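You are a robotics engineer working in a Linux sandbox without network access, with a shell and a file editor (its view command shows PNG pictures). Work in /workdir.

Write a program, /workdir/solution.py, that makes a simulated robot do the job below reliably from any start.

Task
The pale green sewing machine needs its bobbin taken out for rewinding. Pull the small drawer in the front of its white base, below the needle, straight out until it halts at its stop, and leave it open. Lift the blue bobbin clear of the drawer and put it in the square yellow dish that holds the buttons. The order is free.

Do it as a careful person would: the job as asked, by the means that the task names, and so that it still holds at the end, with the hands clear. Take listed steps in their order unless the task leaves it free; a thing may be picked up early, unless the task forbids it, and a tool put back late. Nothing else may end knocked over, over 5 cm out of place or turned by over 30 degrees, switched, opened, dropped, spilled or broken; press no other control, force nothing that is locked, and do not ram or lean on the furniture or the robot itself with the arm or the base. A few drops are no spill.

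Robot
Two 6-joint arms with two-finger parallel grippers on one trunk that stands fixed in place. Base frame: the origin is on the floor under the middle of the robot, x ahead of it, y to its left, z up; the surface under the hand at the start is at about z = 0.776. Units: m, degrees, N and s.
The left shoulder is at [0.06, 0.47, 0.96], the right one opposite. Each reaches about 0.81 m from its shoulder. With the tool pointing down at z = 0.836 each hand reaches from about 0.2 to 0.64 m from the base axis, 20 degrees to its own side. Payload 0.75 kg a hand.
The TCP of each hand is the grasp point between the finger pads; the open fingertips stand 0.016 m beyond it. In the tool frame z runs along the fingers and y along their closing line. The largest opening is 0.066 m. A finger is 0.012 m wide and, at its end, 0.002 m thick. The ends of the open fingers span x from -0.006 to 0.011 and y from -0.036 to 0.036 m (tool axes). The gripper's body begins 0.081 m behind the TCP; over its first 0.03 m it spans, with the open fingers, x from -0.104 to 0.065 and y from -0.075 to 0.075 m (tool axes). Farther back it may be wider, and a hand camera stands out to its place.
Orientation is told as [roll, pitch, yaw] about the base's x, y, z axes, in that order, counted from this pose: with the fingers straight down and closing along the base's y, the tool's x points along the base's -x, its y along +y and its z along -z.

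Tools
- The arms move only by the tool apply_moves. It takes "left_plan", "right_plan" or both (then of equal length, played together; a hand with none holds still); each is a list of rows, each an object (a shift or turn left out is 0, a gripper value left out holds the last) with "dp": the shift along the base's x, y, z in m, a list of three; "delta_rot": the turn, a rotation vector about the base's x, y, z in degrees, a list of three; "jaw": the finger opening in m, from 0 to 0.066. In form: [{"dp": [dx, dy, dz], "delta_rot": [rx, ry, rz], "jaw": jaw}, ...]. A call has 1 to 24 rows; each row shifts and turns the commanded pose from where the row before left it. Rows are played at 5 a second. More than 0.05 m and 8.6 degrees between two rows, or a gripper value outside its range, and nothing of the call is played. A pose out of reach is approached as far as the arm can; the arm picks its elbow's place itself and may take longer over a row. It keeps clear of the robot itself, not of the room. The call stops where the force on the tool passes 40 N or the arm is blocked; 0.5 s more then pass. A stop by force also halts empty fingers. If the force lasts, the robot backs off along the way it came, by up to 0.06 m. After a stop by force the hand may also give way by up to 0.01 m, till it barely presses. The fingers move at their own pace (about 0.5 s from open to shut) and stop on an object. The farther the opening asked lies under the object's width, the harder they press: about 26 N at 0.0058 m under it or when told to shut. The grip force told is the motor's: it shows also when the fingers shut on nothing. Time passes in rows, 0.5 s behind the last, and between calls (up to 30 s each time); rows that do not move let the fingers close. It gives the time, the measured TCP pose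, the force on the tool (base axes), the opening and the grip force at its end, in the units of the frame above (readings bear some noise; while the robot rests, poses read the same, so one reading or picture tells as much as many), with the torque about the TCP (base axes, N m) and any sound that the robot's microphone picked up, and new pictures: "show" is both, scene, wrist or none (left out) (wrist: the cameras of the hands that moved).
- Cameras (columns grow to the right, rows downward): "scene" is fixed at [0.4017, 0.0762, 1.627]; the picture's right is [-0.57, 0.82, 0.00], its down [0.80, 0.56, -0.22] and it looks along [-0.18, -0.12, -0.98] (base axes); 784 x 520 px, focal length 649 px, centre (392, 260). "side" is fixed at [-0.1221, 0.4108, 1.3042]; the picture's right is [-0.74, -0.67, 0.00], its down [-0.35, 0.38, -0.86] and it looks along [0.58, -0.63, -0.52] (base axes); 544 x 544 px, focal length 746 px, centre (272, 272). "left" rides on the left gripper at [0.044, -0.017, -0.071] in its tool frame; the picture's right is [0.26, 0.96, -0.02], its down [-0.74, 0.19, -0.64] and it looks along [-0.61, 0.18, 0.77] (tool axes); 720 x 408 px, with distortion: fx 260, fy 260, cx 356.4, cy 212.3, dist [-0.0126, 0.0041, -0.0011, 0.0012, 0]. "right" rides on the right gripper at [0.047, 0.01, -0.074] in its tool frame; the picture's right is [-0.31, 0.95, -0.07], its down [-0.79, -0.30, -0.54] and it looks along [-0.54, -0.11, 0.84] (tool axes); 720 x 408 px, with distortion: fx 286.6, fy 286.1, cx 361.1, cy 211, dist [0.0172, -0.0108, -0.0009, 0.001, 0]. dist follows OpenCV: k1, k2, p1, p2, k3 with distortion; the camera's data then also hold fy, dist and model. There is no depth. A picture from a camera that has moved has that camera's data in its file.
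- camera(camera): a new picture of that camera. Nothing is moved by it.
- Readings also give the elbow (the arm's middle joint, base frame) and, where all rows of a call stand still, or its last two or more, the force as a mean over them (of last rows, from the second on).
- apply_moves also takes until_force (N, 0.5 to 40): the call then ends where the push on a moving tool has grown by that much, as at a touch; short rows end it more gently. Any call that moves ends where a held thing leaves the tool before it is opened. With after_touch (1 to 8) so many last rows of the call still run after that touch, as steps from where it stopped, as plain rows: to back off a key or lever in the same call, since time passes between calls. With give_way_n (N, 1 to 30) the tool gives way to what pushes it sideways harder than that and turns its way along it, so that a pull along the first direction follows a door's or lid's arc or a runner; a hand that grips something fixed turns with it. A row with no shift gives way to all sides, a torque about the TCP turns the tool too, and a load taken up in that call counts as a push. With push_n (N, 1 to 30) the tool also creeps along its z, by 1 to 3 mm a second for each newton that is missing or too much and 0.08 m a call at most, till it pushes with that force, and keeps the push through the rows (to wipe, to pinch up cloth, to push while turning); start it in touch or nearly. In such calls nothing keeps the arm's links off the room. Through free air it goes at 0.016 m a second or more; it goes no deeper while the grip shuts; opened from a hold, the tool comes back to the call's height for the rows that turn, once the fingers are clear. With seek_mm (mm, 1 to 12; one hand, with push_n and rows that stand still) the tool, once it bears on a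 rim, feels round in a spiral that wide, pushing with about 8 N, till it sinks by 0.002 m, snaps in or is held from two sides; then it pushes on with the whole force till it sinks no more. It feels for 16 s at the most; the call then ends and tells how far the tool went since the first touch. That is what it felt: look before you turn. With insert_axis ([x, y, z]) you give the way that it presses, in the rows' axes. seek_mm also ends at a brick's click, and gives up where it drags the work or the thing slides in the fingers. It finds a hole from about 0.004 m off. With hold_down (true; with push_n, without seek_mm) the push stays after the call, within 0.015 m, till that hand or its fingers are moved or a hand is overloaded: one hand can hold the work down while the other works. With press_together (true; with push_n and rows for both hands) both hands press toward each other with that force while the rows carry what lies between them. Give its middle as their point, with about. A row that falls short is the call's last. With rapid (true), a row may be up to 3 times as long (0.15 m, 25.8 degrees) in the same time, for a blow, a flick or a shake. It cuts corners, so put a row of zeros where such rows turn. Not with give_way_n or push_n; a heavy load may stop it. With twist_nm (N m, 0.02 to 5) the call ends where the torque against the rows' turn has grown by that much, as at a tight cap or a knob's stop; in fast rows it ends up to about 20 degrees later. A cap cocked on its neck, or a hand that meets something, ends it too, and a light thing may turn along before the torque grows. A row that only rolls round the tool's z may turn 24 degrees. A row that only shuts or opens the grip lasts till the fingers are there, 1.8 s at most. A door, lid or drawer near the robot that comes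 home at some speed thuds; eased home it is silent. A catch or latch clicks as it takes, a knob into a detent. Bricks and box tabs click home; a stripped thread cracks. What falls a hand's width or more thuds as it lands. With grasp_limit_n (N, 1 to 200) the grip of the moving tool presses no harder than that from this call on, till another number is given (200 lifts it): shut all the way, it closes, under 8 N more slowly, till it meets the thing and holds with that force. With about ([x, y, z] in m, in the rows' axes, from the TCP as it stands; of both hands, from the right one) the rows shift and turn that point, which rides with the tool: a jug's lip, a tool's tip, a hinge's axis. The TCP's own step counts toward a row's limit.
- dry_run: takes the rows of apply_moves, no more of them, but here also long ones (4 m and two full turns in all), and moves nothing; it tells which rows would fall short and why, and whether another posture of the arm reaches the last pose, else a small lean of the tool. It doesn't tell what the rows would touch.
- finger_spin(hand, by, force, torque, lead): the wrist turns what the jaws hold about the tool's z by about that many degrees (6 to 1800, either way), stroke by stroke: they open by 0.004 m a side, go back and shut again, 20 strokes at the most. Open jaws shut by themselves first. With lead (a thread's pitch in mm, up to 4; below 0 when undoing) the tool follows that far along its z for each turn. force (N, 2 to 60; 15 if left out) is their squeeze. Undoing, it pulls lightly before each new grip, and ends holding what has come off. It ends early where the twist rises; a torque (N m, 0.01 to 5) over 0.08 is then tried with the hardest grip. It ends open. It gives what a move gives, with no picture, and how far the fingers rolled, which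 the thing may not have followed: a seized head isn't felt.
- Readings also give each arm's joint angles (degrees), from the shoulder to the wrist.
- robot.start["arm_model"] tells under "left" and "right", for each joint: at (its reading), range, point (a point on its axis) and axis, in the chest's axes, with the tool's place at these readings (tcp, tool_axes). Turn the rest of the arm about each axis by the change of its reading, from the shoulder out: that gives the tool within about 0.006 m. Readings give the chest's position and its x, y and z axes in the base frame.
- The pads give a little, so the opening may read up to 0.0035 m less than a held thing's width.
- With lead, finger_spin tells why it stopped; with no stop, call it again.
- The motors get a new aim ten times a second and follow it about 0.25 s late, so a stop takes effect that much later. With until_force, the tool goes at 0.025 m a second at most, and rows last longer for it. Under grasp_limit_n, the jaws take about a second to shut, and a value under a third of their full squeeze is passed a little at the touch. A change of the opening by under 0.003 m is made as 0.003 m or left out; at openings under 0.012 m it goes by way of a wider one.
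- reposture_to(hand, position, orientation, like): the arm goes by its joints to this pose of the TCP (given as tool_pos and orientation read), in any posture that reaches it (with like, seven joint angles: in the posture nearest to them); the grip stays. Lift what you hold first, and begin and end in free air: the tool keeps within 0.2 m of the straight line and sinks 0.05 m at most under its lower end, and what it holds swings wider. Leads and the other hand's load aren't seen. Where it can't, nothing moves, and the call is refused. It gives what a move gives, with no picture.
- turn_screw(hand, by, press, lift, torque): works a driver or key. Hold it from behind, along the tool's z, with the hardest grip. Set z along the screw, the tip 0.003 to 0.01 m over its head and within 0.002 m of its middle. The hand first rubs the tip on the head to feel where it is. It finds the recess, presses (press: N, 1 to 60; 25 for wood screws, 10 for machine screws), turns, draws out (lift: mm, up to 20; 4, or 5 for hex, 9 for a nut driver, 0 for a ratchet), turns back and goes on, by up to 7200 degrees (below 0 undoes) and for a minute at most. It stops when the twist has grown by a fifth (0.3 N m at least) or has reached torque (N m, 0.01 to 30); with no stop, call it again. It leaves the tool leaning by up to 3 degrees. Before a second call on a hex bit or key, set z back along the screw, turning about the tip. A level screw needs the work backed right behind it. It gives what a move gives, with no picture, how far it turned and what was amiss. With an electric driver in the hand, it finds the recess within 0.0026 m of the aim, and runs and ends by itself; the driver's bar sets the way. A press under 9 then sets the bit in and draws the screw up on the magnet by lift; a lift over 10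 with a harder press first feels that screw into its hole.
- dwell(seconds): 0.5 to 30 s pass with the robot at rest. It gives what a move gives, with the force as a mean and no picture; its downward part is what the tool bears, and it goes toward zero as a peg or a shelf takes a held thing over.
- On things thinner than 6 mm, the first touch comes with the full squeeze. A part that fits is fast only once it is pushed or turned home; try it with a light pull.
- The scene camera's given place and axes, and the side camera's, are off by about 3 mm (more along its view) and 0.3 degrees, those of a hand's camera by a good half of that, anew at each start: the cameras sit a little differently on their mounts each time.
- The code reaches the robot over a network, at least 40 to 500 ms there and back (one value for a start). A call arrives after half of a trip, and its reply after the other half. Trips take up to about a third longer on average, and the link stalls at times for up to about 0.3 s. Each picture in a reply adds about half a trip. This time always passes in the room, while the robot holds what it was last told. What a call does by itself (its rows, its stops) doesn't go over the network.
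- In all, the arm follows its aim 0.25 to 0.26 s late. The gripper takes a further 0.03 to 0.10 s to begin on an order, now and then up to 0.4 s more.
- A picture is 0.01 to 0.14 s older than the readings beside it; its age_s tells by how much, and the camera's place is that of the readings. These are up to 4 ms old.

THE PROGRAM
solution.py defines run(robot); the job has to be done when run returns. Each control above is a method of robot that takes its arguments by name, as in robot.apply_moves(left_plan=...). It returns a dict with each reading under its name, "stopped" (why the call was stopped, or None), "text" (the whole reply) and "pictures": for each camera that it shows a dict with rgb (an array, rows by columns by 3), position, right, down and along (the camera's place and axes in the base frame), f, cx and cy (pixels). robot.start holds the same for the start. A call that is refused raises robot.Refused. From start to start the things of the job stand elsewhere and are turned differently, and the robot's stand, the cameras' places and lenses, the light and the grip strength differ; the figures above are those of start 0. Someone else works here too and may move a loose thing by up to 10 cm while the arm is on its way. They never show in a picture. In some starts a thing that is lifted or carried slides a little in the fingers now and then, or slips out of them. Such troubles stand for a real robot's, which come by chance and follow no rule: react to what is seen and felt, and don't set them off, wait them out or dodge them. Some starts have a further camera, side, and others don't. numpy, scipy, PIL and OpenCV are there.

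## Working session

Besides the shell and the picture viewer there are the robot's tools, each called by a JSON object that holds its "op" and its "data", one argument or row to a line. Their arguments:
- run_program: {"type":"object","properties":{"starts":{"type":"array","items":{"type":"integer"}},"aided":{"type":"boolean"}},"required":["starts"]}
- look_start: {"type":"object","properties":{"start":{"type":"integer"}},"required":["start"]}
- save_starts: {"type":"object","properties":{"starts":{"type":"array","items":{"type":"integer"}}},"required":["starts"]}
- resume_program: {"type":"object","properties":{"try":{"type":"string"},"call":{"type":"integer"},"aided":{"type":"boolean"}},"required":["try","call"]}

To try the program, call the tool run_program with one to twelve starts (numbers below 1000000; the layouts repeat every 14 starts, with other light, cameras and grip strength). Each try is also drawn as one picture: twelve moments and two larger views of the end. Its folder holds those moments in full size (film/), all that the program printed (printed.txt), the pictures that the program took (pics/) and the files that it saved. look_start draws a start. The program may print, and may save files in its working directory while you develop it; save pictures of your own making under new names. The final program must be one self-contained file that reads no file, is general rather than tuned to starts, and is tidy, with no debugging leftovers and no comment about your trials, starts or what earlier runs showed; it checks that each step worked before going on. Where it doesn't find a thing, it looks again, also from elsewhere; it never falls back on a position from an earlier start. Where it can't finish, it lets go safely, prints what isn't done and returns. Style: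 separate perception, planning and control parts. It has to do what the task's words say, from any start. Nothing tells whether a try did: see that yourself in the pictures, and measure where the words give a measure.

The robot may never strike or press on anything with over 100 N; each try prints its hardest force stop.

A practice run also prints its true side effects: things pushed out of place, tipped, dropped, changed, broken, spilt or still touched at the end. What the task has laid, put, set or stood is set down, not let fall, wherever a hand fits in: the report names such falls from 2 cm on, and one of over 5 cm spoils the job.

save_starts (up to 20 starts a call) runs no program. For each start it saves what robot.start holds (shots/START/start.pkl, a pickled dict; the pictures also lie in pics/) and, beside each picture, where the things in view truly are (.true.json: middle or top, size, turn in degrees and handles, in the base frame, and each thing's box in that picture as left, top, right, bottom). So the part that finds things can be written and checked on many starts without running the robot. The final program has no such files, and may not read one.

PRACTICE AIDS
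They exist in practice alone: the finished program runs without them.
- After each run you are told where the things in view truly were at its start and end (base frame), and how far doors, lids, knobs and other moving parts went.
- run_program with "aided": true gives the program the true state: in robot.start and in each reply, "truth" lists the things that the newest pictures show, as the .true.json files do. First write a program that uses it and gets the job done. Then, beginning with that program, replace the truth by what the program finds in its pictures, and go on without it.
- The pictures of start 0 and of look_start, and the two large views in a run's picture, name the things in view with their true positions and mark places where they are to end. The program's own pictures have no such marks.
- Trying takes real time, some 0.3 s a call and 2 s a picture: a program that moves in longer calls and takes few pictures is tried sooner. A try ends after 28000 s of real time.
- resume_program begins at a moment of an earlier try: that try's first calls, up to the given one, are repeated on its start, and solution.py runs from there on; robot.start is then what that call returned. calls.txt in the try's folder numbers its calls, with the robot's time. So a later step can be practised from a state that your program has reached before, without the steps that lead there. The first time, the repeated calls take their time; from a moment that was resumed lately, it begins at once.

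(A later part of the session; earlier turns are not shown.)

```bash
cd /workdir && cat dev/src/60_plan.py dev/src/70_arm.py
```

```text
@dataclass
class Grip:
    """A tool pose at which to shut the fingers, from which opening, and on what width."""
    tool: np.ndarray
    jaw: float
    width: float
    merit: float


@dataclass
class Sighting:
    """Points for a hand camera to look at, from about this far and this slant off the vertical."""
    points: np.ndarray
    distance: float
    slant: float
    finger_height: float = 55 * MM


class Terrain:
    """The heights of things around a place, onto which fingers can be lowered."""

    CELL = 0.5 * MM
    MARGINS = mm(0.5, 2, 3.5)

    def __init__(self, scene, place):
        steps = np.arange(-200, 201) * self.CELL
        self.corner = place[:2] + steps[0]
        places = place + grid(steps, steps, [0])
        relief = scene.relief(places)
        heights = relief + np.where(relief > scene.floor(places), 1.2 * MM, 0.7 * MM)
        heights = np.float32(heights.reshape(len(steps), -1))
        self.layers = [cv2.dilate(heights, np.ones((size, size)))
                       for size in 2 * np.int32(np.round(self.MARGINS / self.CELL)) + 1]

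    def rests(self, tools, cloud):
        """For each of the margins, the poses lowered until the cloud of tool points bears on it."""
        points = carried(tools, cloud)
        cells = np.int32(np.round((points[..., :2] - self.corner) / self.CELL))
        cells = tuple(np.moveaxis(np.clip(cells, 0, len(self.layers[0]) - 1), -1, 0))
        rests = np.array([tools] * len(self.layers))
        rests[..., 2, 3] -= [(points[..., 2] - layer[cells]).min(1) for layer in self.layers]
        return rests


def bite(tools, bobbin, width):
    """Over what length the worse placed finger would bear on the bobbin at each pose."""
    by_its_rims = width > BOBBIN_HEIGHT
    line = np.outer(np.linspace(-0.48, 0.48, 24) * BOBBIN_HEIGHT, bobbin.axis if by_its_rims else UP)
    lengths = []
    for side in (-1, 1):
        touch = bobbin.middle + side * width / 2 * unit(tools[:, :3, 1] * [1, 1, 0])
        x, _, z = np.moveaxis(((touch - tools[:, :3, 3])[:, None] + line) @ tools[:, :3, :3], -1, 0)
        far, near = (finger_points(side, width, TIP[2] - z, edge, 0)[..., 0] for edge in (0, 1))
        covered = ramp(TIP[2] - z, 0, 0.3 * MM) * ramp(np.minimum(x - far, near - x), 0, 3 * MM)
        lengths.append(covered.mean(1) * BOBBIN_HEIGHT)
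    return np.min(lengths, 0)


def shutting_cloud(jaw, width):
    """The open fingers, and the way that their ends take as they shut."""
    return np.vstack([finger_cloud(jaw)] + [finger_ends(w) for w in np.linspace(width, jaw, 5)])


class Planner:
    """Chooses poses and ways for one hand that it can reach without touching anything.

    Merits are counted like millimetres of clearance.
    """

    def __init__(self, kinematics, bearing, mount, scene):
        self.kinematics, self.bearing, self.mount, self.scene = kinematics, bearing, mount, scene
        self.body = body_cloud(mount)

    def strain(self, tools):
        """Zero for poses that the arm takes with ease, infinite for those it can't take."""
        joints, stretch = self.kinematics.solve(self.bearing.read(tools))
        able = (stretch < 0.98) & self.kinematics.within_limits(joints, 8 * DEG)
        cost = 7 * ramp(stretch, 0.9, 0.98) ** 2 + 5 * ramp(joints[:, 4], 30 * DEG, 12 * DEG)
        return np.where(able & (joints[:, 4] > 12 * DEG), cost, np.inf)

    def gap(self, tools, cloud, handle=True):
        """The clearance between a cloud of tool points and what stands on the table."""
        drawer = self.scene.drawer() + [drawn(HANDLE, self.scene.extension)] * handle
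        gap = gap_to(MACHINE + FITTINGS + drawer, tools, cloud)
        dish = self.scene.dish
        if dish:
            gap = np.minimum(gap, gap_to(dish.walls(), inverse(dish.frame) @ tools, cloud))
        return gap

    def body_gap(self, tools):
        """The clearance of the hand behind its fingers, also from the trunk.

        Close to the table, where unknown things may stand, the clearance counts as small.
        """
        lowest = carried(tools, self.body)[..., 2].min(1)
        return np.min([self.gap(tools, self.body),
                       np.interp(lowest, mm(0, 15, 42, 55, 115), mm(0, 5, 6.5, 15, 30)),
                       gap_to([TRUNK], self.bearing.read(tools), self.body) - 10 * MM], 0)

    def unseen(self, eyes, points):
        """For each eye, the share of the points that the machine hides from it."""
        return hidden(eyes[:, None], points, self.scene.screens()).mean(1)

    def shortlist(self, tools, merit, offsets):
        """The best of the poses, with their merits, that the arm also takes at these offsets."""
        merit = merit - np.max([self.strain(pose(offset) @ tools) for offset in offsets], 0)
        order = np.argsort(-merit)[:np.clip(np.isfinite(merit).sum(), 1, 1200)]
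        return tools[order], merit[order]

    def choose(self, tools, merit, offsets):
        """The best pose at whose offsets the hand has room, or None, and its merit."""
        room = np.min([self.body_gap(pose(offset) @ tools) for offset in offsets], 0)
        merit = np.where(room > 5 * MM, merit - 6 * ramp(room, 15 * MM, 5 * MM), -np.inf)
        return (tools[merit.argmax()] if np.isfinite(merit.max()) else None), merit.max()

    def handle_grip(self, by_its_bar):
        """A grip across the handle's two legs, or a firmer one with a finger behind its bar."""
        handle = drawn(HANDLE, self.scene.extension)
        if by_its_bar:
            width, jaw = 5 * MM, 17 * MM
            rotations, (_, pitch, roll) = attitudes([-90, 90], range(-50, 51, 5), range(-24, 25, 3))
            tools = placed(rotations, PAD, [handle[0, 0] + width / 2, 0, 23 * MM])
            merit = -0.03 * np.abs(pitch) - 0.1 * np.abs(roll)
        else:
            width, jaw = 2 * handle[1, 1], 62 * MM
            rotations, (_, pitch, roll) = attitudes([0], range(20, 56, 5), range(-15, 16, 3))
            tools = placed(rotations, TIP - mm(5, 0, 0), [handle[1, 0] - 6 * MM, 0, 20 * MM])
            merit = -0.1 * np.abs(pitch - 30) - 0.4 * np.abs(roll)
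        offsets = [UP * 0, UP * 20 * MM, OUTWARD * (DRAWER_TRAVEL - self.scene.extension + 15 * MM)]
        tools, merit = self.shortlist(tools, merit, offsets)
        merit += np.minimum(self.gap(tools, finger_cloud(jaw), handle=False) / MM - 5, 0)
        tool, merit = self.choose(tools, merit, offsets)
        return Grip(tool, jaw, width, merit)

    def bobbin_grip(self, bobbin, tool):
        """The grip that gets most of the bobbin between the fingers, with least turn from tool."""
        if bobbin.upright:
            ways = [(np.arange(-180, 180, 7.5), 2 * BOBBIN_RADIUS)]
        else:
            along = np.degrees(np.arctan2(bobbin.axis[1], bobbin.axis[0]))
            headings = grid([along, along + 180], [-10, 0, 10]).sum(1)
            ways = [(headings, 2 * BOBBIN_RADIUS), (headings + 90, BOBBIN_HEIGHT)]
        terrain = Terrain(self.scene, bobbin.middle)
        return max((self.grip_at(bobbin, tool, terrain, PAD + [aside, 0, 0], *way)
                    for way in ways for aside in mm(0, -2, 2, -4.5, 4.5)), key=lambda grip: grip.merit)

    def grip_at(self, bobbin, tool, terrain, pad, headings, width):
        """The best grip that has this point of the fingers over the bobbin's middle."""
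        rotations, (_, pitch, roll) = attitudes(headings, range(-45, 46, 5), range(-12, 13, 4))
        tools = placed(rotations, pad, bobbin.middle)
        eyes = (raised(tools, 25 * MM) @ self.mount)[:, :3, 3]
        blind = self.unseen(eyes, bobbin.middle + circle(4) * 6 * MM + UP * 5 * MM)
        merit = -((pitch / 30) ** 2 + (roll / 8) ** 2 + ((pad - PAD)[0] / (2.2 * MM)) ** 2
                  + 6 * blind + 0.5 * turn_angles(tools, tool) + self.dish_strain(rotations))
        if not bobbin.upright:
            # To be stood up later, it must be held by its rims with the hand pitched far over.
            merit -= 9 * ramp(np.abs(pitch - 5), 27, 0) if width > BOBBIN_HEIGHT else 14
        offsets = [UP * 0, UP * 50 * MM]
        tools, merit = self.shortlist(tools, merit, offsets)
        jaw = width + 7 * MM
        rests = terrain.rests(tools, shutting_cloud(jaw, width))
        bites = np.array([bite(rest, bobbin, width) for rest in rests]) / MM
        merit += np.interp(bites, [0, 2.5, 4, 7, 11], [-24, -12, -9, -2, 0]).mean(0)
        tool, merit = self.choose(rests[0], np.where(bites[0] > 0.5, merit, -np.inf), offsets)
        while tool is not None and jaw < width + 18 * MM:
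            wider = terrain.rests(tool[None], shutting_cloud(jaw + 2 * MM, width))[-1, 0]
            if wider[2, 3] > tool[2, 3] + 0.5 * MM:
                break
            jaw += 2 * MM
        return Grip(tool, jaw, width, merit)

    def seat(self, grip, bobbin):
        """The shift that takes the bobbin to where in the tray the fingers can get deepest."""
        places = grid(np.arange(-42, -15) * MM, [0], bobbin.middle[2:])
        tools = placed(np.array([grip.tool[:3, :3]] * len(places)), PAD, places)
        rests = Terrain(self.scene, bobbin.middle).rests(tools, finger_cloud(grip.width + 7 * MM))
        cost = rests[..., 2, 3].mean(0) / MM + np.minimum(self.strain(tools), 20)
        return places[cost < cost.min() + 0.5].mean(0) - bobbin.middle

    def dish_strain(self, rotations):
        """A cost for grips whose lean would not do for reaching the dish."""
        if not self.scene.dish:
            return 0.0
        lean = np.arccos(np.clip(-rotations[:, 2, 2], -1, 1)) + 16 * DEG
        kinematics = self.kinematics
        arm = apply(self.scene.frame, self.scene.dish.middle + UP * 50 * MM) - kinematics.shoulder
        hand = np.linalg.norm(PAD - kinematics.wrist_in_tool)
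        reach = np.hypot(np.hypot(*arm[:2]) - hand * np.sin(lean), arm[2] + hand * np.cos(lean))
        return np.maximum(reach / (kinematics.upper + kinematics.lower) - 0.9, 0) * 100

    def release_pose(self, tool, held, place):
        """The pose that stands the held bobbin (given in the tool frame) on a place, or None.

        Tilted by up to about 50 degrees it settles on its flange; beyond that it is laid down.
        """
        rotations, _ = attitudes(range(-180, 180, 10), range(-45, 46, 5), range(-24, 25, 4))
        tilt = np.arccos(np.minimum(np.abs(rotations @ held.axis)[:, 2], 1))
        depth = np.cos(tilt) * BOBBIN_HEIGHT / 2 + np.sin(tilt) * BOBBIN_RADIUS
        tools = placed(rotations, held.middle, place + np.outer(depth, UP))
        merit = (-turn_angles(tools, tool) / (40 * DEG)
                 - np.interp(tilt / DEG, [0, 15, 40, 50, 60, 90], [0, 5, 8, 16, 32, 22]))
        merit[carried(tools, finger_ends(20 * MM))[..., 2].min(1) < place[2] - 3 * MM] = -np.inf
        offsets = [UP * 0, UP * 45 * MM]
        tools, merit = self.shortlist(tools, merit, offsets)
        room = self.gap(tools, finger_cloud(30 * MM)) / MM
        return self.choose(tools, merit + np.where(room > 0, np.minimum(room - 8, 0), -np.inf),
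                           offsets)[0]

    def stopovers(self):
        """Free places on the table between dish and drawer, the nearest to the dish first."""
        places = np.linspace([-60 * MM, self.scene.dish.middle[1], 0], [-60 * MM, 0, 0], 16)
        around = places[:, None] + grid(*[np.arange(-26, 27, 2) * MM] * 2, [0])
        return places[self.scene.relief(around).max(1) == 0]

    def viewpoint(self, tool, sighting, earlier=()):
        """A pose from which the camera has that sighting, away from earlier eyes; or None."""
        rotations, _ = attitudes(range(-180, 180, 15), range(-50, 51, 10), range(-30, 31, 15))
        sight = unit(TIP - mm(8, 0, 0) - self.mount[:3, 3])
        tools = placed(rotations, self.mount[:3, 3] + sighting.distance * sight,
                       sighting.points.mean(0))
        eyes = (tools @ self.mount)[:, :3, 3]
        slant = np.arccos(np.clip(-(rotations @ sight)[:, 2], -1, 1))
        merit = (-np.abs(slant - sighting.slant) / (8 * DEG) - 2 * turn_angles(tools, tool)
                 - 20 * self.unseen(eyes, sighting.points))
        for eye in earlier:
            merit -= 8 * ramp(np.linalg.norm(eyes - eye, axis=1), 0.5 * sighting.distance, 0)
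        lowest = carried(tools, finger_ends(JAW_OPEN))[..., 2].min(1)
        merit[lowest < sighting.finger_height] = -np.inf
        tools, merit = self.shortlist(tools, merit, [UP * 0])
        merit[self.gap(tools, finger_cloud(JAW_OPEN)) < 14 * MM] = -np.inf
        return self.choose(tools, merit, [UP * 0])[0]

    def line(self, start, goal, shares):
        """Poses along a straight line, turning as the joints would."""
        first, last = self.kinematics.solve(self.bearing.read(np.array([start, goal])))[0]
        tools = np.array([self.bearing.true(self.kinematics.forward(first + share * (last - first)))
                          for share in shares])
        return placed(tools[:, :3, :3], PAD,
                      np.outer(1 - shares, apply(start, PAD)) + np.outer(shares, apply(goal, PAD)))

    def route(self, start, goal, cloud, climb_cost):
        """The corners of a short and roomy way between two poses in free air, or None."""
        def room(tools):
            return np.minimum(self.gap(tools, cloud), self.body_gap(tools))

        def lengths(tools):
            return np.linalg.norm(np.diff(carried(np.array(tools), PAD[None])[:, 0], axis=0), axis=1)

        def tightness(corners):
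            tools = np.vstack([self.line(a, b, np.linspace(0, 1, 25))
                               for a, b in zip(corners, corners[1:])])
            joints, stretch = self.kinematics.solve(self.bearing.read(tools))
            if (stretch.max() > 0.99 or not self.kinematics.within_limits(joints, 3 * DEG).all()
                    or np.abs(np.diff(joints, axis=0)).max() > 25 * DEG):
                return np.inf
            gaps = room(tools)
            if gaps.min() < min(gaps[0] - MM, gaps[-1] - MM, 9 * MM):
                return np.inf
            return 4 * lengths(tools) @ ramp(gaps[1:], 14 * MM, 2 * MM) ** 2

        halfway = self.line(start, goal, np.array([0.5]))[0]
        ways = [(0.0, [start, goal])]
        for detour in grid(mm(0, 15, -15, -40, -90), mm(0, -25, -50, 50), mm(0, 8, 25, 70, 130)):
            for vias in ([halfway], [goal], [start], [start, goal]):
                corners = [start] + [shifted(via, detour) for via in vias] + [goal]
                ways.append((lengths(corners).sum() + climb_cost * detour[2], corners))
        best, least = None, np.inf
        for cost, corners in sorted(ways, key=lambda way: way[0]):
            if cost > least - 5 * MM:
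                break
            cost = max(cost, lengths(corners).sum()) + tightness(corners)
            if cost < least:
                best, least = corners[1:], cost
        return best


# --------------------------------------------------------------------------------------
# Control
# --------------------------------------------------------------------------------------

class Arm:
    """Drives one arm by its motor readings, making up for the friction in its joints."""

    # How far each joint's command must lead it to turn it down (row 0) or up (row 1), how
    # much that may differ, and how it grows with the lever on which the arm's weight hangs.
    LEAD = np.radians([[-0.2, -0.7, -0.6, -0.2, -0.25, -0.2], [0.2, 0.3, 0.1, 0.2, 0.15, 0.2]])
    LEAD_SPREAD = np.radians([0.15, 0.7, 0.5, 0.25, 0.3, 0.25])
    LEAD_PER_LEVER = np.radians([[0, -5.2, 0, 0, 0, 0], [0, -1.8, 0, 0, 0, 0]])

    def __init__(self, robot, name):
        self.robot, self.name = robot, name
        self.kinematics = Kinematics(robot.start, name)
        self.learnt = np.zeros((2, 6))
        self.note(robot.start)
        self.command = self.tool

    def note(self, reply):
        angles = Rotation.from_euler("xyz", reply[self.name + "_orientation"], degrees=True)
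        self.tool = pose(reply[self.name + "_tool_pos"], angles.as_matrix() @ POINTING_DOWN)
        self.joints = self.joints_for(self.tool)
        self.jaw = reply[self.name + "_gripper_width"]

    def joints_for(self, tool):
        return self.kinematics.solve(tool[None])[0][0]

    def hulls(self):
        """Corner points of convex shapes that cover the arm and its hand, in the base frame."""
        cube = grid(*[[-1, 1]] * 3)
        shoulder, elbow, wrist = (place + cube * size for place, size in
                                  zip(self.kinematics.skeleton(self.joints), mm(60, 50, 35)))
        blocks = [grid(*block.T) for block in HAND_BLOCKS] + hand_hulls(self.jaw)
        return [np.vstack([shoulder, elbow]), np.vstack([elbow, wrist])] + [
            apply(self.tool, (block[:, None] + cube * 6 * MM).reshape(-1, 3)) for block in blocks]

    def _call(self, control, **arguments):
        try:
            reply = control(**arguments)
        except self.robot.Refused as refusal:
            raise Trouble(f"a move was refused: {refusal}") from None
        self.note(reply)
        if reply["stopped"]:
            self.command = self.tool
            raise Stopped(reply["stopped"])

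    def reposture(self, tool):
        """Goes by the joints to a pose, which is then exactly the robot's commanded one."""
        angles = Rotation.from_matrix(tool[:3, :3] @ POINTING_DOWN).as_euler("xyz", degrees=True)
        self._call(self.robot.reposture_to, hand=self.name, position=tool[:3, 3].tolist(),
                   orientation=angles.tolist(),
                   like=np.insert(np.degrees(self.joints_for(tool)), 2, 0).tolist())
        self.command = tool

    def send(self, commands, jaw=None, **options):
        """Plays commanded tool poses, one a row."""
        for first in range(0, len(commands), 24):
            batch = commands[first:first + 24]
            steps = [difference(to, start) for start, to in zip([self.command] + batch, batch)]
            grip = {} if jaw is None else {"jaw": float(np.clip(jaw, 0, JAW_OPEN))}
            rows = [{"dp": step[:3].tolist(), "delta_rot": np.degrees(step[3:]).tolist(), **grip}
                    for step in steps]
            self._call(self.robot.apply_moves, **{self.name + "_plan": rows}, **options)
            self.command = batch[-1]

    def leads(self, joints):
        shoulder, elbow, wrist = self.kinematics.skeleton(joints)
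        lever = np.linalg.norm(((elbow + wrist) / 2 - shoulder)[:2])
        return np.sort(self.LEAD + self.learnt + lever * self.LEAD_PER_LEVER, 0)

    def follow(self, path, jaw=None, free=True):
        """Goes along joint angles, one set a row. In free air it learns the joints' friction."""
        start = self.joints
        lead = self.joints_for(self.command) - start
        path, last = np.vstack([start, path]), len(path)
        commands = []
        for row in np.minimum(np.arange(last + 4), last):
            ahead = path[min(row + 2, last)] - path[max(row - 2, 0)]
            down, up = self.leads(path[row])
            share = 0.6 * ramp(np.abs(ahead), 0.01 * DEG, 0.08 * DEG)
            lead = np.clip(lead + share * (np.where(ahead > 0, up, down) - lead), down, up)
            commands.append(self.kinematics.forward(path[row] + lead))
        self.send(commands + commands[-1:], jaw)
        off = self.kinematics.forward(path[-1])[:3, 3] - self.tool[:3, 3]
        if free and np.linalg.norm(off) < 8 * MM:
            lag = self.joints_for(self.command) - self.joints
            slid = (self.joints - start) * np.sign(ahead) > 0.2 * DEG
            stuck = (path[-1] - self.joints) * np.sign(ahead) > 0.08 * DEG
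            telling = np.array([ahead < -0.08 * DEG, ahead > 0.08 * DEG]) & (slid | stuck)
            self.learnt = np.clip(self.learnt + 0.3 * telling * (lag - self.leads(self.joints)),
                                  -self.LEAD_SPREAD, self.LEAD_SPREAD)

    def turn_command(self, change):
        """Gently adds these angles to the joints' commands."""
        start = self.joints_for(self.command)
        self.send([self.kinematics.forward(start + share * change) for share in (0.5, 0.85, 1, 1)])

    def urge(self, offset, rows=2):
        """Shifts the command alone, which presses the harder the less the hand can follow."""
        self.send([shifted(self.command, offset * min(row / (rows - 1), 1))
                   for row in range(1, rows + 1)])

    def slacken(self):
        """Stops pushing: brings each joint's command to the middle of its friction."""
        self.turn_command(self.joints + self.leads(self.joints).mean(0)
                          - self.joints_for(self.command))

    def open_by(self, more):
        self.send([self.command] * 3, self.jaw + more)

    def shut(self, force=200):
        """Shuts the fingers, with at most that force; gives the width of what they hold."""
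        self.send([self.command] * 4, 0.0, grasp_limit_n=force)
        return self.jaw


class Hand:
    """One hand, steered in the machine frame with the help of its camera."""

    def __init__(self, arm, mount, scene):
        self.arm, self.mount, self.scene = arm, mount, scene
        self.bearing = Bearing(arm.kinematics, scene.frame)
        self.planner = Planner(arm.kinematics, self.bearing, mount, scene)
        self.last_fix = None
        self.load = None

    @property
    def tool(self):
        return self.bearing.true(self.arm.tool)

    @property
    def place(self):
        return apply(self.tool, PAD)

    @property
    def tip_height(self):
        return apply(self.tool, finger_ends(self.arm.jaw))[:, 2].min()

    def picture(self):
        view = View(take_picture(self.arm.robot, self.arm.name), self.tool @ self.mount)
        for hull in hand_hulls(self.arm.jaw):
            view.mask_out(hull, self.mount)
        if self.load:
            view.mask_out(self.load.middle + grid(*[mm(-11, 11)] * 3), self.mount)
        return view

    def take_bearings(self, view, drawer_moved=False):
        """Learns the hand's true pose and the drawer's extension, if the view shows the drawer."""
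        shift, twist = 15 * MM, 4 * DEG
        if self.last_fix is not None:
            step = difference(self.tool, self.last_fix)
            doubt = min(0.2 + 2 * np.linalg.norm(step[:3]) + 0.3 * np.linalg.norm(step[3:]), 0.8)
            shift, twist = doubt * shift, doubt * twist
        if drawer_moved:
            extension = register(view, np.linspace(0, DRAWER_TRAVEL, 7), (shift, twist, 4 * MM))
        else:
            extension = register(view, [self.scene.extension], (shift, twist, 1 * MM))
        if extension is None:
            return False
        self.scene.extension = max(extension, 0.0)
        self.bearing.fix(view.frame @ inverse(self.mount), self.arm.tool)
        self.last_fix = self.tool
        return True

    def miss(self, goal):
        """How far the finger pads are from where the goal pose has them."""
        return self.place - apply(goal, PAD)

    def go(self, goal, pace=6 * MM, jaw=None, free=True):
        """Moves straight to a pose, by at most about pace a row, easing in at the end."""
        kinematics = self.arm.kinematics
        ends, stretch = kinematics.solve(self.bearing.read(goal[None]))
        if stretch[0] > 0.995 or not kinematics.within_limits(ends[0], DEG):
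            raise Trouble("a pose is out of reach")
        rows = 2 + int(max(np.linalg.norm(self.miss(goal)) / pace,
                           np.linalg.norm(ends[0] - self.arm.joints) / (3.5 * DEG)))
        tools = self.planner.line(self.tool, goal, np.sin(np.arange(1, rows + 1) / rows * np.pi / 2))
        self.arm.follow(kinematics.solve(self.bearing.read(tools))[0], jaw, free)
        if free and np.linalg.norm(self.miss(goal)) > 14 * MM:
            raise Trouble("the hand was held up")

    def settle(self, goal, tolerance=1.2 * MM):
        """Goes to a pose in free air and corrects until it is reached."""
        for _ in range(4):
            if np.linalg.norm(self.miss(goal) * [1, 1, 0.5]) < tolerance:
                return
            self.go(goal)

    def descend(self, goal):
        """Comes down to a pose exactly, by stopping short of it and creeping the rest."""
        self.go(raised(goal, 3.5 * MM), 3 * MM, free=False)
        joints = self.arm.joints_for(self.bearing.read(goal))
        for _ in range(5):
            height = self.miss(goal)[2]
            if height < 0.5 * MM:
                return
            self.arm.turn_command((joints - self.arm.joints) * min(0.85, 3 * MM / height))

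    def travel(self, goal, jaw=None):
        """Moves between places in free air, around whatever is in the way; low, if loaded."""
        if goal is None:
            raise Trouble("no clear pose is in reach")
        if self.load:
            jaw, extra = None, self.load.middle + grid(*[mm(-7, 7)] * 3)
        else:
            extra = finger_cloud(jaw or self.arm.jaw)
        corners = self.planner.route(self.tool, goal, np.vstack([finger_cloud(self.arm.jaw), extra]),
                                     climb_cost=8 if self.load else 0)
        if corners is None:
            raise Trouble("no clear way was found")
        for corner in corners:
            self.go(corner, (10 if self.load else 15) * MM, jaw)

    def rise(self, height):
        """Lifts the hand straight up until its fingertips are that high above the table."""
        if self.tip_height < height - 2 * MM:
            self.go(raised(self.tool, height - self.tip_height), free=False)

    def feel_along(self, step, expected, most):
        """Urges the hand on, step by step, until it halts; True if it did.

        Well short of the expected pose it takes a firmer halt.
        """
        halts = 0
        for _ in range(most):
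            before = self.tool
            self.arm.urge(step)
            halts = halts + 1 if self.miss(before) @ step < 0.35 * step @ step else 0
            if halts >= (2 if self.miss(expected) @ step > -2.5 * step @ step else 5):
                return True
        return False

    def touch_down(self, expected):
        """Lowers the hand until it, or its load, rests on something near the expected pose."""
        self.go(raised(expected, 7 * MM), 4 * MM, free=False)
        if not self.feel_along(-UP * 2.5 * MM, expected, 16):
            raise Trouble("nothing was felt under the hand")
        self.arm.slacken()


def take_picture(robot, camera):
    return robot.camera(camera=camera)["pictures"][camera]
```

```bash
cd /workdir && cat dev/src/80_job.py
```

```text
# --------------------------------------------------------------------------------------
# The job
# --------------------------------------------------------------------------------------

CLEAR_HEIGHT = 65 * MM
CARRY_HEIGHT = 40 * MM
STOP_TOLERANCE = 0.8 * MM
PINCH_FORCE = 7
SURE = 0.47
INTO_DRAWER = Sighting(grid(mm(-42, -25, -8), mm(-14, 14), mm(27)), 155 * MM, 25 * DEG)


def onto_table(place, distance, finger_height=70 * MM):
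    points = place * [1, 1, 0] + UP * 8 * MM + circle(4) * 10 * MM
    return Sighting(points, distance, 42 * DEG, finger_height)


class Crew:
    """Both hands and the fixed cameras: which hand works, and what is found by looking."""

    def __init__(self, robot):
        self.robot = robot
        pictures = robot.start["pictures"]
        self.fixed_cameras = [name for name in ("scene", "side") if name in pictures]
        self.arms = [Arm(robot, name) for name in ("left", "right")]
        self.mounts = [calibrate_mount(pictures[arm.name], arm.tool, arm.jaw) for arm in self.arms]
        self.machine = locate_machine([View(pictures[name], camera_pose(pictures[name]))
                                       for name in self.fixed_cameras])
        self.scene, self.hands, self.hand = None, [], None

    def park(self, arm, room=0.2):
        """Draws a hand back and swings it aside, out of the way of cameras and other hand."""
        side = np.sign(arm.kinematics.shoulder[1])
        edge = 0.25 if self.machine is None else side * (self.machine[1, 3] + BASE[int(side > 0), 1])
        place = np.array([0.29, side * np.clip(edge + room, 0.14, 0.8), 1.05])
        back = np.array([min(place[0] - arm.tool[0, 3], 0), 0, max(1.0 - arm.tool[2, 3], 0)])
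        arm.urge(back, rows=3 + int(np.linalg.norm(back) / (20 * MM)))
        arm.reposture(pose(place, POINTING_DOWN))

    def dismiss(self):
        if self.hand:
            self.hand.rise(CLEAR_HEIGHT)
            self.park(self.hand.arm)
            self.hand = None

    def employ(self, hand):
        """Makes this the working hand; if it can see the drawer, it takes its bearings there."""
        if hand is not self.hand:
            self.dismiss()
            self.hand = hand
            front = Sighting(grid(mm(-30) - self.scene.extension, mm(-20, 20), mm(30)), 0.19, 25 * DEG)
            if hand.planner.viewpoint(hand.tool, front) is not None:
                self.look_at_drawer(front)

    def fixed_views(self, frame):
        """New pictures from the fixed cameras, posed in a frame, with the arms left out."""
        views = []
        for name in self.fixed_cameras:
            picture = take_picture(self.robot, name)
            views.append(View(picture, inverse(frame) @ camera_pose(picture)))
            for hull in (hull for arm in self.arms for hull in arm.hulls()):
                views[-1].mask_out(hull, camera_pose(picture))
        return views

    def survey(self):
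        """Moves the arms aside and finds the machine, if need be with the hands' cameras."""
        self.dismiss()
        for room in (0.2, 0.4, 0.0):
            for arm in self.arms:
                self.park(arm, room)
            self.machine = locate_machine(self.fixed_views(np.eye(4)))
            for arm in self.arms:
                if self.machine is None:
                    picture = take_picture(self.robot, arm.name)
                    self.machine = locate_machine([View(picture, camera_pose(picture))])
            if self.machine is not None:
                self.scene = Scene(self.machine)
                self.hands = [Hand(*parts, self.scene) for parts in zip(self.arms, self.mounts)]
                return
        raise NotFound("the sewing machine was not found")

    def look(self, sighting, earlier=()):
        """The view of a hand that can have this sighting, if possible the working one; or None."""
        busy = self.hand and self.hand.load
        for hand in [self.hand] if busy else sorted(self.hands, key=lambda h: h is not self.hand):
            if hand.planner.viewpoint(hand.tool, sighting) is not None:
                self.employ(hand)
                hand.travel(hand.planner.viewpoint(hand.tool, sighting, earlier), JAW_OPEN)
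                return hand.picture()
        return None

    def look_at_drawer(self, sighting, earlier=()):
        """A view in which the hand has found the drawer."""
        eyes = list(earlier)
        for _ in range(3):
            view = self.look(sighting, eyes)
            if view is None:
                break
            if self.hand.take_bearings(view, drawer_moved=True):
                return view
            self.hand.last_fix = None
            eyes.append(view.eye)
        self.scene = None
        raise Trouble("the drawer is not where it was expected")

    def look_at_table(self, sighting, earlier=()):
        """A view of a place on the table, or None; notes the dish if that shows in it."""
        view = self.look(sighting, earlier)
        if view:
            self.hand.take_bearings(view)
            self.scene.dish = find_dish(view, self.scene.dish) or self.scene.dish
        return view

    def sweep(self, start):
        """Views of the table before and beside the machine, beginning near a place."""
        places = np.vstack([grid(mm(-70), mm(-400, -250, -100, 100, 250), [0]), mm(90, 190, 0)])
        for place in sorted(places, key=lambda place: np.linalg.norm(place - start)):
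            view = self.look_at_table(onto_table(place, 0.24, 95 * MM))
            if view:
                yield view

    def find_dish(self):
        """Looks for the dish from where the hand is, with the fixed cameras, and then all over."""
        scene, known = self.scene, self.scene.dish
        scene.dish = (self.hand and find_dish(self.hand.picture(), known)
                      or surest(find_dish(view, known) for view in self.fixed_views(scene.frame)))
        views = self.sweep(self.hand.place if self.hand else mm(0, -200, 0))
        while scene.dish is None:
            if next(views, None) is None:
                raise NotFound("the dish was not found")

    def bobbin_in_tray(self):
        eyes = []
        for _ in range(3):
            view = self.look_at_drawer(INTO_DRAWER, eyes)
            bobbin = find_bobbin_near(view, self.scene, mm(-24, 0, 0), 24 * MM)
            if bobbin and bobbin.certainty > 0.52 - 0.08 * len(eyes):
                return bobbin
            eyes.append(view.eye)
        return None

    def bobbin_in_dish(self):
        eyes = []
        for _ in range(3):
            view = self.look_at_table(onto_table(self.scene.dish.middle, 0.16, 55 * MM), eyes)
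            if view is None:
                break
            bobbin = find_bobbin_near(view, self.scene, self.scene.dish.middle, 60 * MM)
            if bobbin and bobbin.certainty > SURE and self.scene.in_dish(bobbin.middle):
                return bobbin
            eyes.append(view.eye)
        return None

    def bobbin_at(self, place, earlier=()):
        """The bobbin, if a close look shows it near that place."""
        eyes = list(earlier)
        for _ in range(2):
            view = self.look_at_table(onto_table(place, 0.185), eyes)
            if view is None:
                break
            bobbin = find_bobbin_near(view, self.scene, place, 35 * MM, needs_thread=True)
            if bobbin and bobbin.certainty > SURE:
                return bobbin
            eyes.append(view.eye)
        return None

    def bobbin_among(self, views):
        """The first suspect in these views that turns out to be the bobbin, or None."""
        cleared = []
        for view in filter(None, views):
            for suspect in suspect_bobbins(view, self.scene)[:3]:
                if all(np.linalg.norm(suspect.middle - place) > 25 * MM for place in cleared):
                    cleared.append(suspect.middle)
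                    bobbin = self.bobbin_at(suspect.middle, [view.eye])
                    if bobbin:
                        return bobbin
        return None

    def find_bobbin(self, last_place):
        """Looks for the bobbin where it was last, in the drawer, in the dish and then all over."""
        def nearby():
            return self.bobbin_at(last_place) or self.bobbin_among([self.hand and self.hand.picture()])

        def from_afar():
            return self.bobbin_among(self.fixed_views(self.scene.frame))

        def all_over():
            return self.bobbin_among(self.sweep(last_place))

        likeliest = (self.bobbin_in_tray if self.scene.in_tray(last_place) else
                     self.bobbin_in_dish if self.scene.in_dish(last_place) else nearby)
        for search in dict.fromkeys([likeliest, nearby, from_afar, self.bobbin_in_dish,
                                     self.bobbin_in_tray, all_over]):
            bobbin = search()
            if bobbin:
                return bobbin
        raise NotFound("the bobbin was not found")


class Job:
    """The steps of the task, each checked and, where it went wrong, taken again."""

    MOST_STEPS = 60
    MOST_SETBACKS = 18
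    MOST_RIGHTINGS = 4

    def __init__(self, robot):
        self.crew = Crew(robot)
        self.stop = None
        self.pulls = []
        self.bobbin_place = drawn(TRAY_INSIDE, DRAWER_TRAVEL).mean(0)
        self.drags = self.rightings = 0
        self.grip_lift = 0.0
        self.bobbin_placed = self.finished = False

    def perform(self):
        setbacks = 0
        for _ in range(self.MOST_STEPS):
            try:
                self.next_step()()
            except Trouble as trouble:
                print(f"Setback: {trouble}")
                setbacks += trouble.weight
                self.attempt(self.recover)
            if self.finished or setbacks >= self.MOST_SETBACKS:
                break

    def next_step(self):
        crew = self.crew
        if crew.scene is None:
            return self.survey
        if self.stop is None:
            return self.open_drawer
        if crew.scene.dish is None:
            return crew.find_dish
        if crew.hand and crew.hand.load:
            return self.deliver_bobbin
        return self.finish if self.bobbin_placed else self.fetch_bobbin

    @staticmethod
    def attempt(step):
        try:
            step()
        except Trouble as trouble:
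            print(f"Setback: {trouble}")

    def recover(self):
        """Stops pushing and, unless the bobbin is still held, lets go and backs away."""
        hand = self.crew.hand
        if hand is None:
            return
        hand.arm.slacken()
        if hand.load and hand.arm.jaw < BOBBIN_HEIGHT - 4 * MM:
            hand.load, self.bobbin_place = None, hand.place
        if not hand.load:
            hand.arm.open_by(7 * MM)
        hand.rise(CARRY_HEIGHT if hand.load else CLEAR_HEIGHT)
        hand.arm.reposture(hand.arm.tool)

    def wind_up(self):
        """Sets down what is still held, takes the hand away and tells what isn't done."""
        hand = self.crew.hand
        if hand and hand.load:
            below = hand.scene.relief(hand.place + grid(*[np.arange(-20, 21) * MM] * 2, [0])).max()
            self.attempt(lambda: hand.touch_down(raised(hand.tool, below - hand.tip_height)))
            self.attempt(self.let_go)
        self.attempt(self.crew.dismiss)
        if self.stop is None:
            print("Not done: the drawer is not open to its stop.")
        if not self.bobbin_placed:
            print("Not done: the bobbin is not in the dish.")
        if self.finished:
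            print("Done: the drawer is open to its stop and the bobbin lies in the dish.")

    def survey(self):
        crew = self.crew
        crew.survey()
        crew.scene.dish = surest(map(find_dish, crew.fixed_views(crew.scene.frame)))
        crew.scene.extension = self.pulls[-1] if self.pulls else 0.0

    def check_drawer(self, tolerance):
        if self.crew.scene.extension < self.stop - tolerance:
            self.stop, self.pulls = None, []
            raise Trouble("the drawer has slid back from its stop")

    def finish(self):
        self.crew.look_at_drawer(INTO_DRAWER)
        self.check_drawer(STOP_TOLERANCE)
        self.finished = True

    # ---- the drawer

    def drawer_hand(self):
        """The hand best placed for the handle and, after it, for the bobbin."""
        scene = self.crew.scene
        opened = Scene(scene.frame, DRAWER_TRAVEL, scene.dish)
        typical = Bobbin(drawn(TRAY_INSIDE, DRAWER_TRAVEL).mean(0) * [1, 1, 0] + UP * 21 * MM, UP)

        def merit(hand):
            planner = Planner(hand.arm.kinematics, hand.bearing, hand.mount, opened)
            return (max(hand.planner.handle_grip(False).merit, hand.planner.handle_grip(True).merit - 20)
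                    + max(planner.bobbin_grip(typical, hand.tool).merit, -30))

        return max(self.crew.hands, key=merit)

    def open_drawer(self):
        crew = self.crew
        crew.employ(self.drawer_hand())
        hand = crew.hand
        short_pulls = sum(reached < DRAWER_TRAVEL - 4 * MM for reached in self.pulls)
        grips = [hand.planner.handle_grip(by_its_bar=(short_pulls + n) % 2) for n in (0, 1)]
        grip = next((grip for grip in grips if grip.tool is not None), None)
        if grip is None:
            raise Trouble("the handle is out of reach")
        self.take_handle(grip)
        self.pulls.append(crew.scene.extension)
        try:
            halted = self.pull_handle()
        except Stopped:
            halted = True
            self.recover()
        crew.look_at_drawer(INTO_DRAWER)
        reached = self.pulls[-1] = crew.scene.extension
        stays_there = halted and sum(abs(reached - other) < MM for other in self.pulls) >= 3
        if reached < DRAWER_TRAVEL - (10 * MM if stays_there else STOP_TOLERANCE):
            raise Trouble("the drawer is short of its stop")
        self.stop = min(reached, DRAWER_TRAVEL)

    def take_handle(self, grip):
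        hand = self.crew.hand
        hand.travel(shifted(grip.tool, mm(-20, 0, 45)), grip.jaw)
        for offset in (mm(-8, 0, 18), mm(0, 0, 0)):
            if not hand.take_bearings(hand.picture()):
                self.crew.look_at_drawer(INTO_DRAWER)
                raise Trouble("the handle was lost from sight")
            hand.settle(shifted(grip.tool, offset))
        if abs(hand.arm.shut() - grip.width + MM) > 3.5 * MM:
            raise Trouble("the fingers missed the handle")

    def pull_handle(self):
        """Pulls the drawer out and lets go of it; True if it was felt to halt."""
        hand, scene = self.crew.hand, self.crew.scene
        stop = shifted(hand.tool, OUTWARD * (DRAWER_TRAVEL - scene.extension))
        hand.go(shifted(hand.tool, OUTWARD * max(hand.miss(stop)[0] - 4 * MM, 2 * MM)), 5 * MM, free=False)
        halted = hand.feel_along(OUTWARD * 1.6 * MM, stop, 24)
        scene.extension = DRAWER_TRAVEL - max(hand.miss(stop)[0], 0)
        hand.arm.slacken()
        hand.arm.open_by(12 * MM)
        hand.go(shifted(hand.tool, mm(-6, 0, 25)), free=False)
        hand.rise(CLEAR_HEIGHT)
        return halted

    # ---- the bobbin

    def fetch_bobbin(self):
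        crew = self.crew
        bobbin = crew.find_bobbin(self.bobbin_place)
        self.bobbin_place = bobbin.middle
        if crew.scene.in_dish(bobbin.middle):
            self.bobbin_placed = bobbin.upright or self.rightings == self.MOST_RIGHTINGS
            self.rightings += 1
            if self.bobbin_placed:
                return
        if crew.scene.in_tray(bobbin.middle):
            self.check_drawer(6 * MM)
        crew.employ(max(crew.hands, key=lambda hand: 2 * (hand is crew.hand)
                        + hand.planner.bobbin_grip(bobbin, hand.tool).merit))
        grip = crew.hand.planner.bobbin_grip(bobbin, crew.hand.tool)
        if grip.tool is None:
            raise Trouble("the bobbin is out of reach")
        grip.tool = raised(grip.tool, self.grip_lift)
        self.enclose(grip, bobbin)
        self.pick_up(grip, bobbin)

    def aim(self, grip, bobbin, aimed_before):
        """Moves the grip and the bobbin to where the hand now sees the latter; False if it can't."""
        hand, scene = self.crew.hand, self.crew.scene
        in_tray = scene.in_tray(bobbin.middle)
        view = hand.picture()
        steady = hand.take_bearings(view) and in_tray
        close = steady or aimed_before
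        seen = find_bobbin_near(view, scene, bobbin.middle, (6 if close else 20) * MM,
                                leeway=(2 if steady else 8) * MM)
        if seen and seen.upright == bobbin.upright:
            shift = (seen.middle - bobbin.middle) * (ramp(seen.certainty, 0.25, 0.55) if close else 1)
            grip.tool, bobbin.middle = shifted(grip.tool, shift), bobbin.middle + shift
            return True
        return steady

    def enclose(self, grip, bobbin):
        """Lowers the open fingers to both sides of the bobbin, aiming anew on the way."""
        hand = self.crew.hand
        hand.travel(raised(grip.tool, 45 * MM), grip.jaw)
        aimed = []
        for height in mm(24, 12, 11):
            aimed.append(self.aim(grip, bobbin, any(aimed)))
            if aimed[-2:] == [False, False]:
                raise Trouble("the bobbin was lost from sight")
            hand.settle(raised(grip.tool, height), 0.9 * MM)
        if self.crew.scene.in_tray(bobbin.middle):
            hand.descend(grip.tool)
            return
        hand.touch_down(grip.tool)
        hand.bearing.fix(raised(hand.tool, -hand.miss(grip.tool)[2]), hand.arm.tool)
        if self.aim(grip, bobbin, True) and np.linalg.norm(hand.miss(grip.tool)[:2]) > 2 * MM:
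            hand.settle(raised(grip.tool, 7 * MM))
            hand.descend(grip.tool)

    def pick_up(self, grip, bobbin):
        """Lifts the enclosed bobbin; if only its top can be held, draws it to a better place."""
        hand, scene = self.crew.hand, self.crew.scene
        excess = hand.arm.shut(PINCH_FORCE) - grip.width
        if not -3.5 * MM < excess < 2.2 * MM:
            # Too wide, the fingers have a wall too; too narrow, they passed over the bobbin.
            self.grip_lift = np.clip(self.grip_lift + np.sign(excess) * 1.5 * MM, -3 * MM, 3 * MM)
            raise Trouble("the fingers missed the bobbin")
        shallow = bite(hand.tool[None], bobbin, grip.width)[0] < 5.5 * MM
        if shallow and scene.in_tray(bobbin.middle) and self.drags < 2:
            self.drags += 1
            self.tug(hand.planner.seat(grip, bobbin) + UP * 3 * MM)
            self.let_go()
            return
        self.drags, self.grip_lift = 0, 0.0
        hand.arm.shut()
        load = Bobbin(apply(inverse(hand.tool), bobbin.middle) * [1, 0, 1],
                      bobbin.axis @ hand.tool[:3, :3])
        clear_of_base = OUTWARD * max(BOBBIN_RADIUS + 6 * MM - box_distance(bobbin.middle, BASE), 0)
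        lifted = shifted(hand.tool, clear_of_base + UP * (CARRY_HEIGHT - scene.floor(bobbin.middle)))
        self.tug(clear_of_base + UP * 14 * MM)
        hand.load = load
        hand.settle(lifted, 2.5 * MM)

    def tug(self, shift):
        """Moves the gripped bobbin a short way, unless it won't come along."""
        hand = self.crew.hand
        start, length = hand.tool, np.linalg.norm(shift)
        for share in np.linspace(0, 1, 2 + int(np.linalg.norm(shift[:2]) / (8 * MM)))[1:]:
            goal = shifted(start, share * shift)
            hand.go(goal, 4 * MM, free=False)
            if hand.miss(goal) @ shift / length < -5 * MM - 3 * MM * shift[2] / length:
                raise Trouble("the fingers hold something that is stuck")

    def let_go(self):
        hand = self.crew.hand
        hand.arm.slacken()
        hand.load, self.bobbin_place = None, hand.place
        hand.arm.open_by(7 * MM)
        hand.rise(CLEAR_HEIGHT - 15 * MM)

    def carry_over(self, places):
        """Brings the bobbin over the first of the places in reach; gives the pose to set it down."""
        hand = self.crew.hand
        for place in places:
            release = hand.planner.release_pose(hand.tool, hand.load, place)
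            if release is not None:
                hand.travel(raised(release, CARRY_HEIGHT - place[2]))
                if hand.arm.jaw < BOBBIN_HEIGHT - 4 * MM:
                    raise Trouble("the bobbin is no longer held")
                return release
        return None

    def deliver_bobbin(self):
        """Sets the bobbin into the dish, or where the other hand can take it on from."""
        hand, scene = self.crew.hand, self.crew.scene
        spot = scene.dish.free_spot
        release = self.carry_over([spot])
        if release is not None:
            self.crew.find_dish()
            if np.linalg.norm(scene.dish.free_spot - spot) > 20 * MM:
                return
            release = self.carry_over([0.4 * spot + 0.6 * scene.dish.free_spot, spot])
        if release is None:
            release = self.carry_over(hand.planner.stopovers())
        if release is None:
            raise Trouble("there is nowhere to set the bobbin down")
        hand.touch_down(release)
        self.let_go()


def run(robot):
    job = Job(robot)
    try:
        job.perform()
    finally:
        job.wind_up()
```

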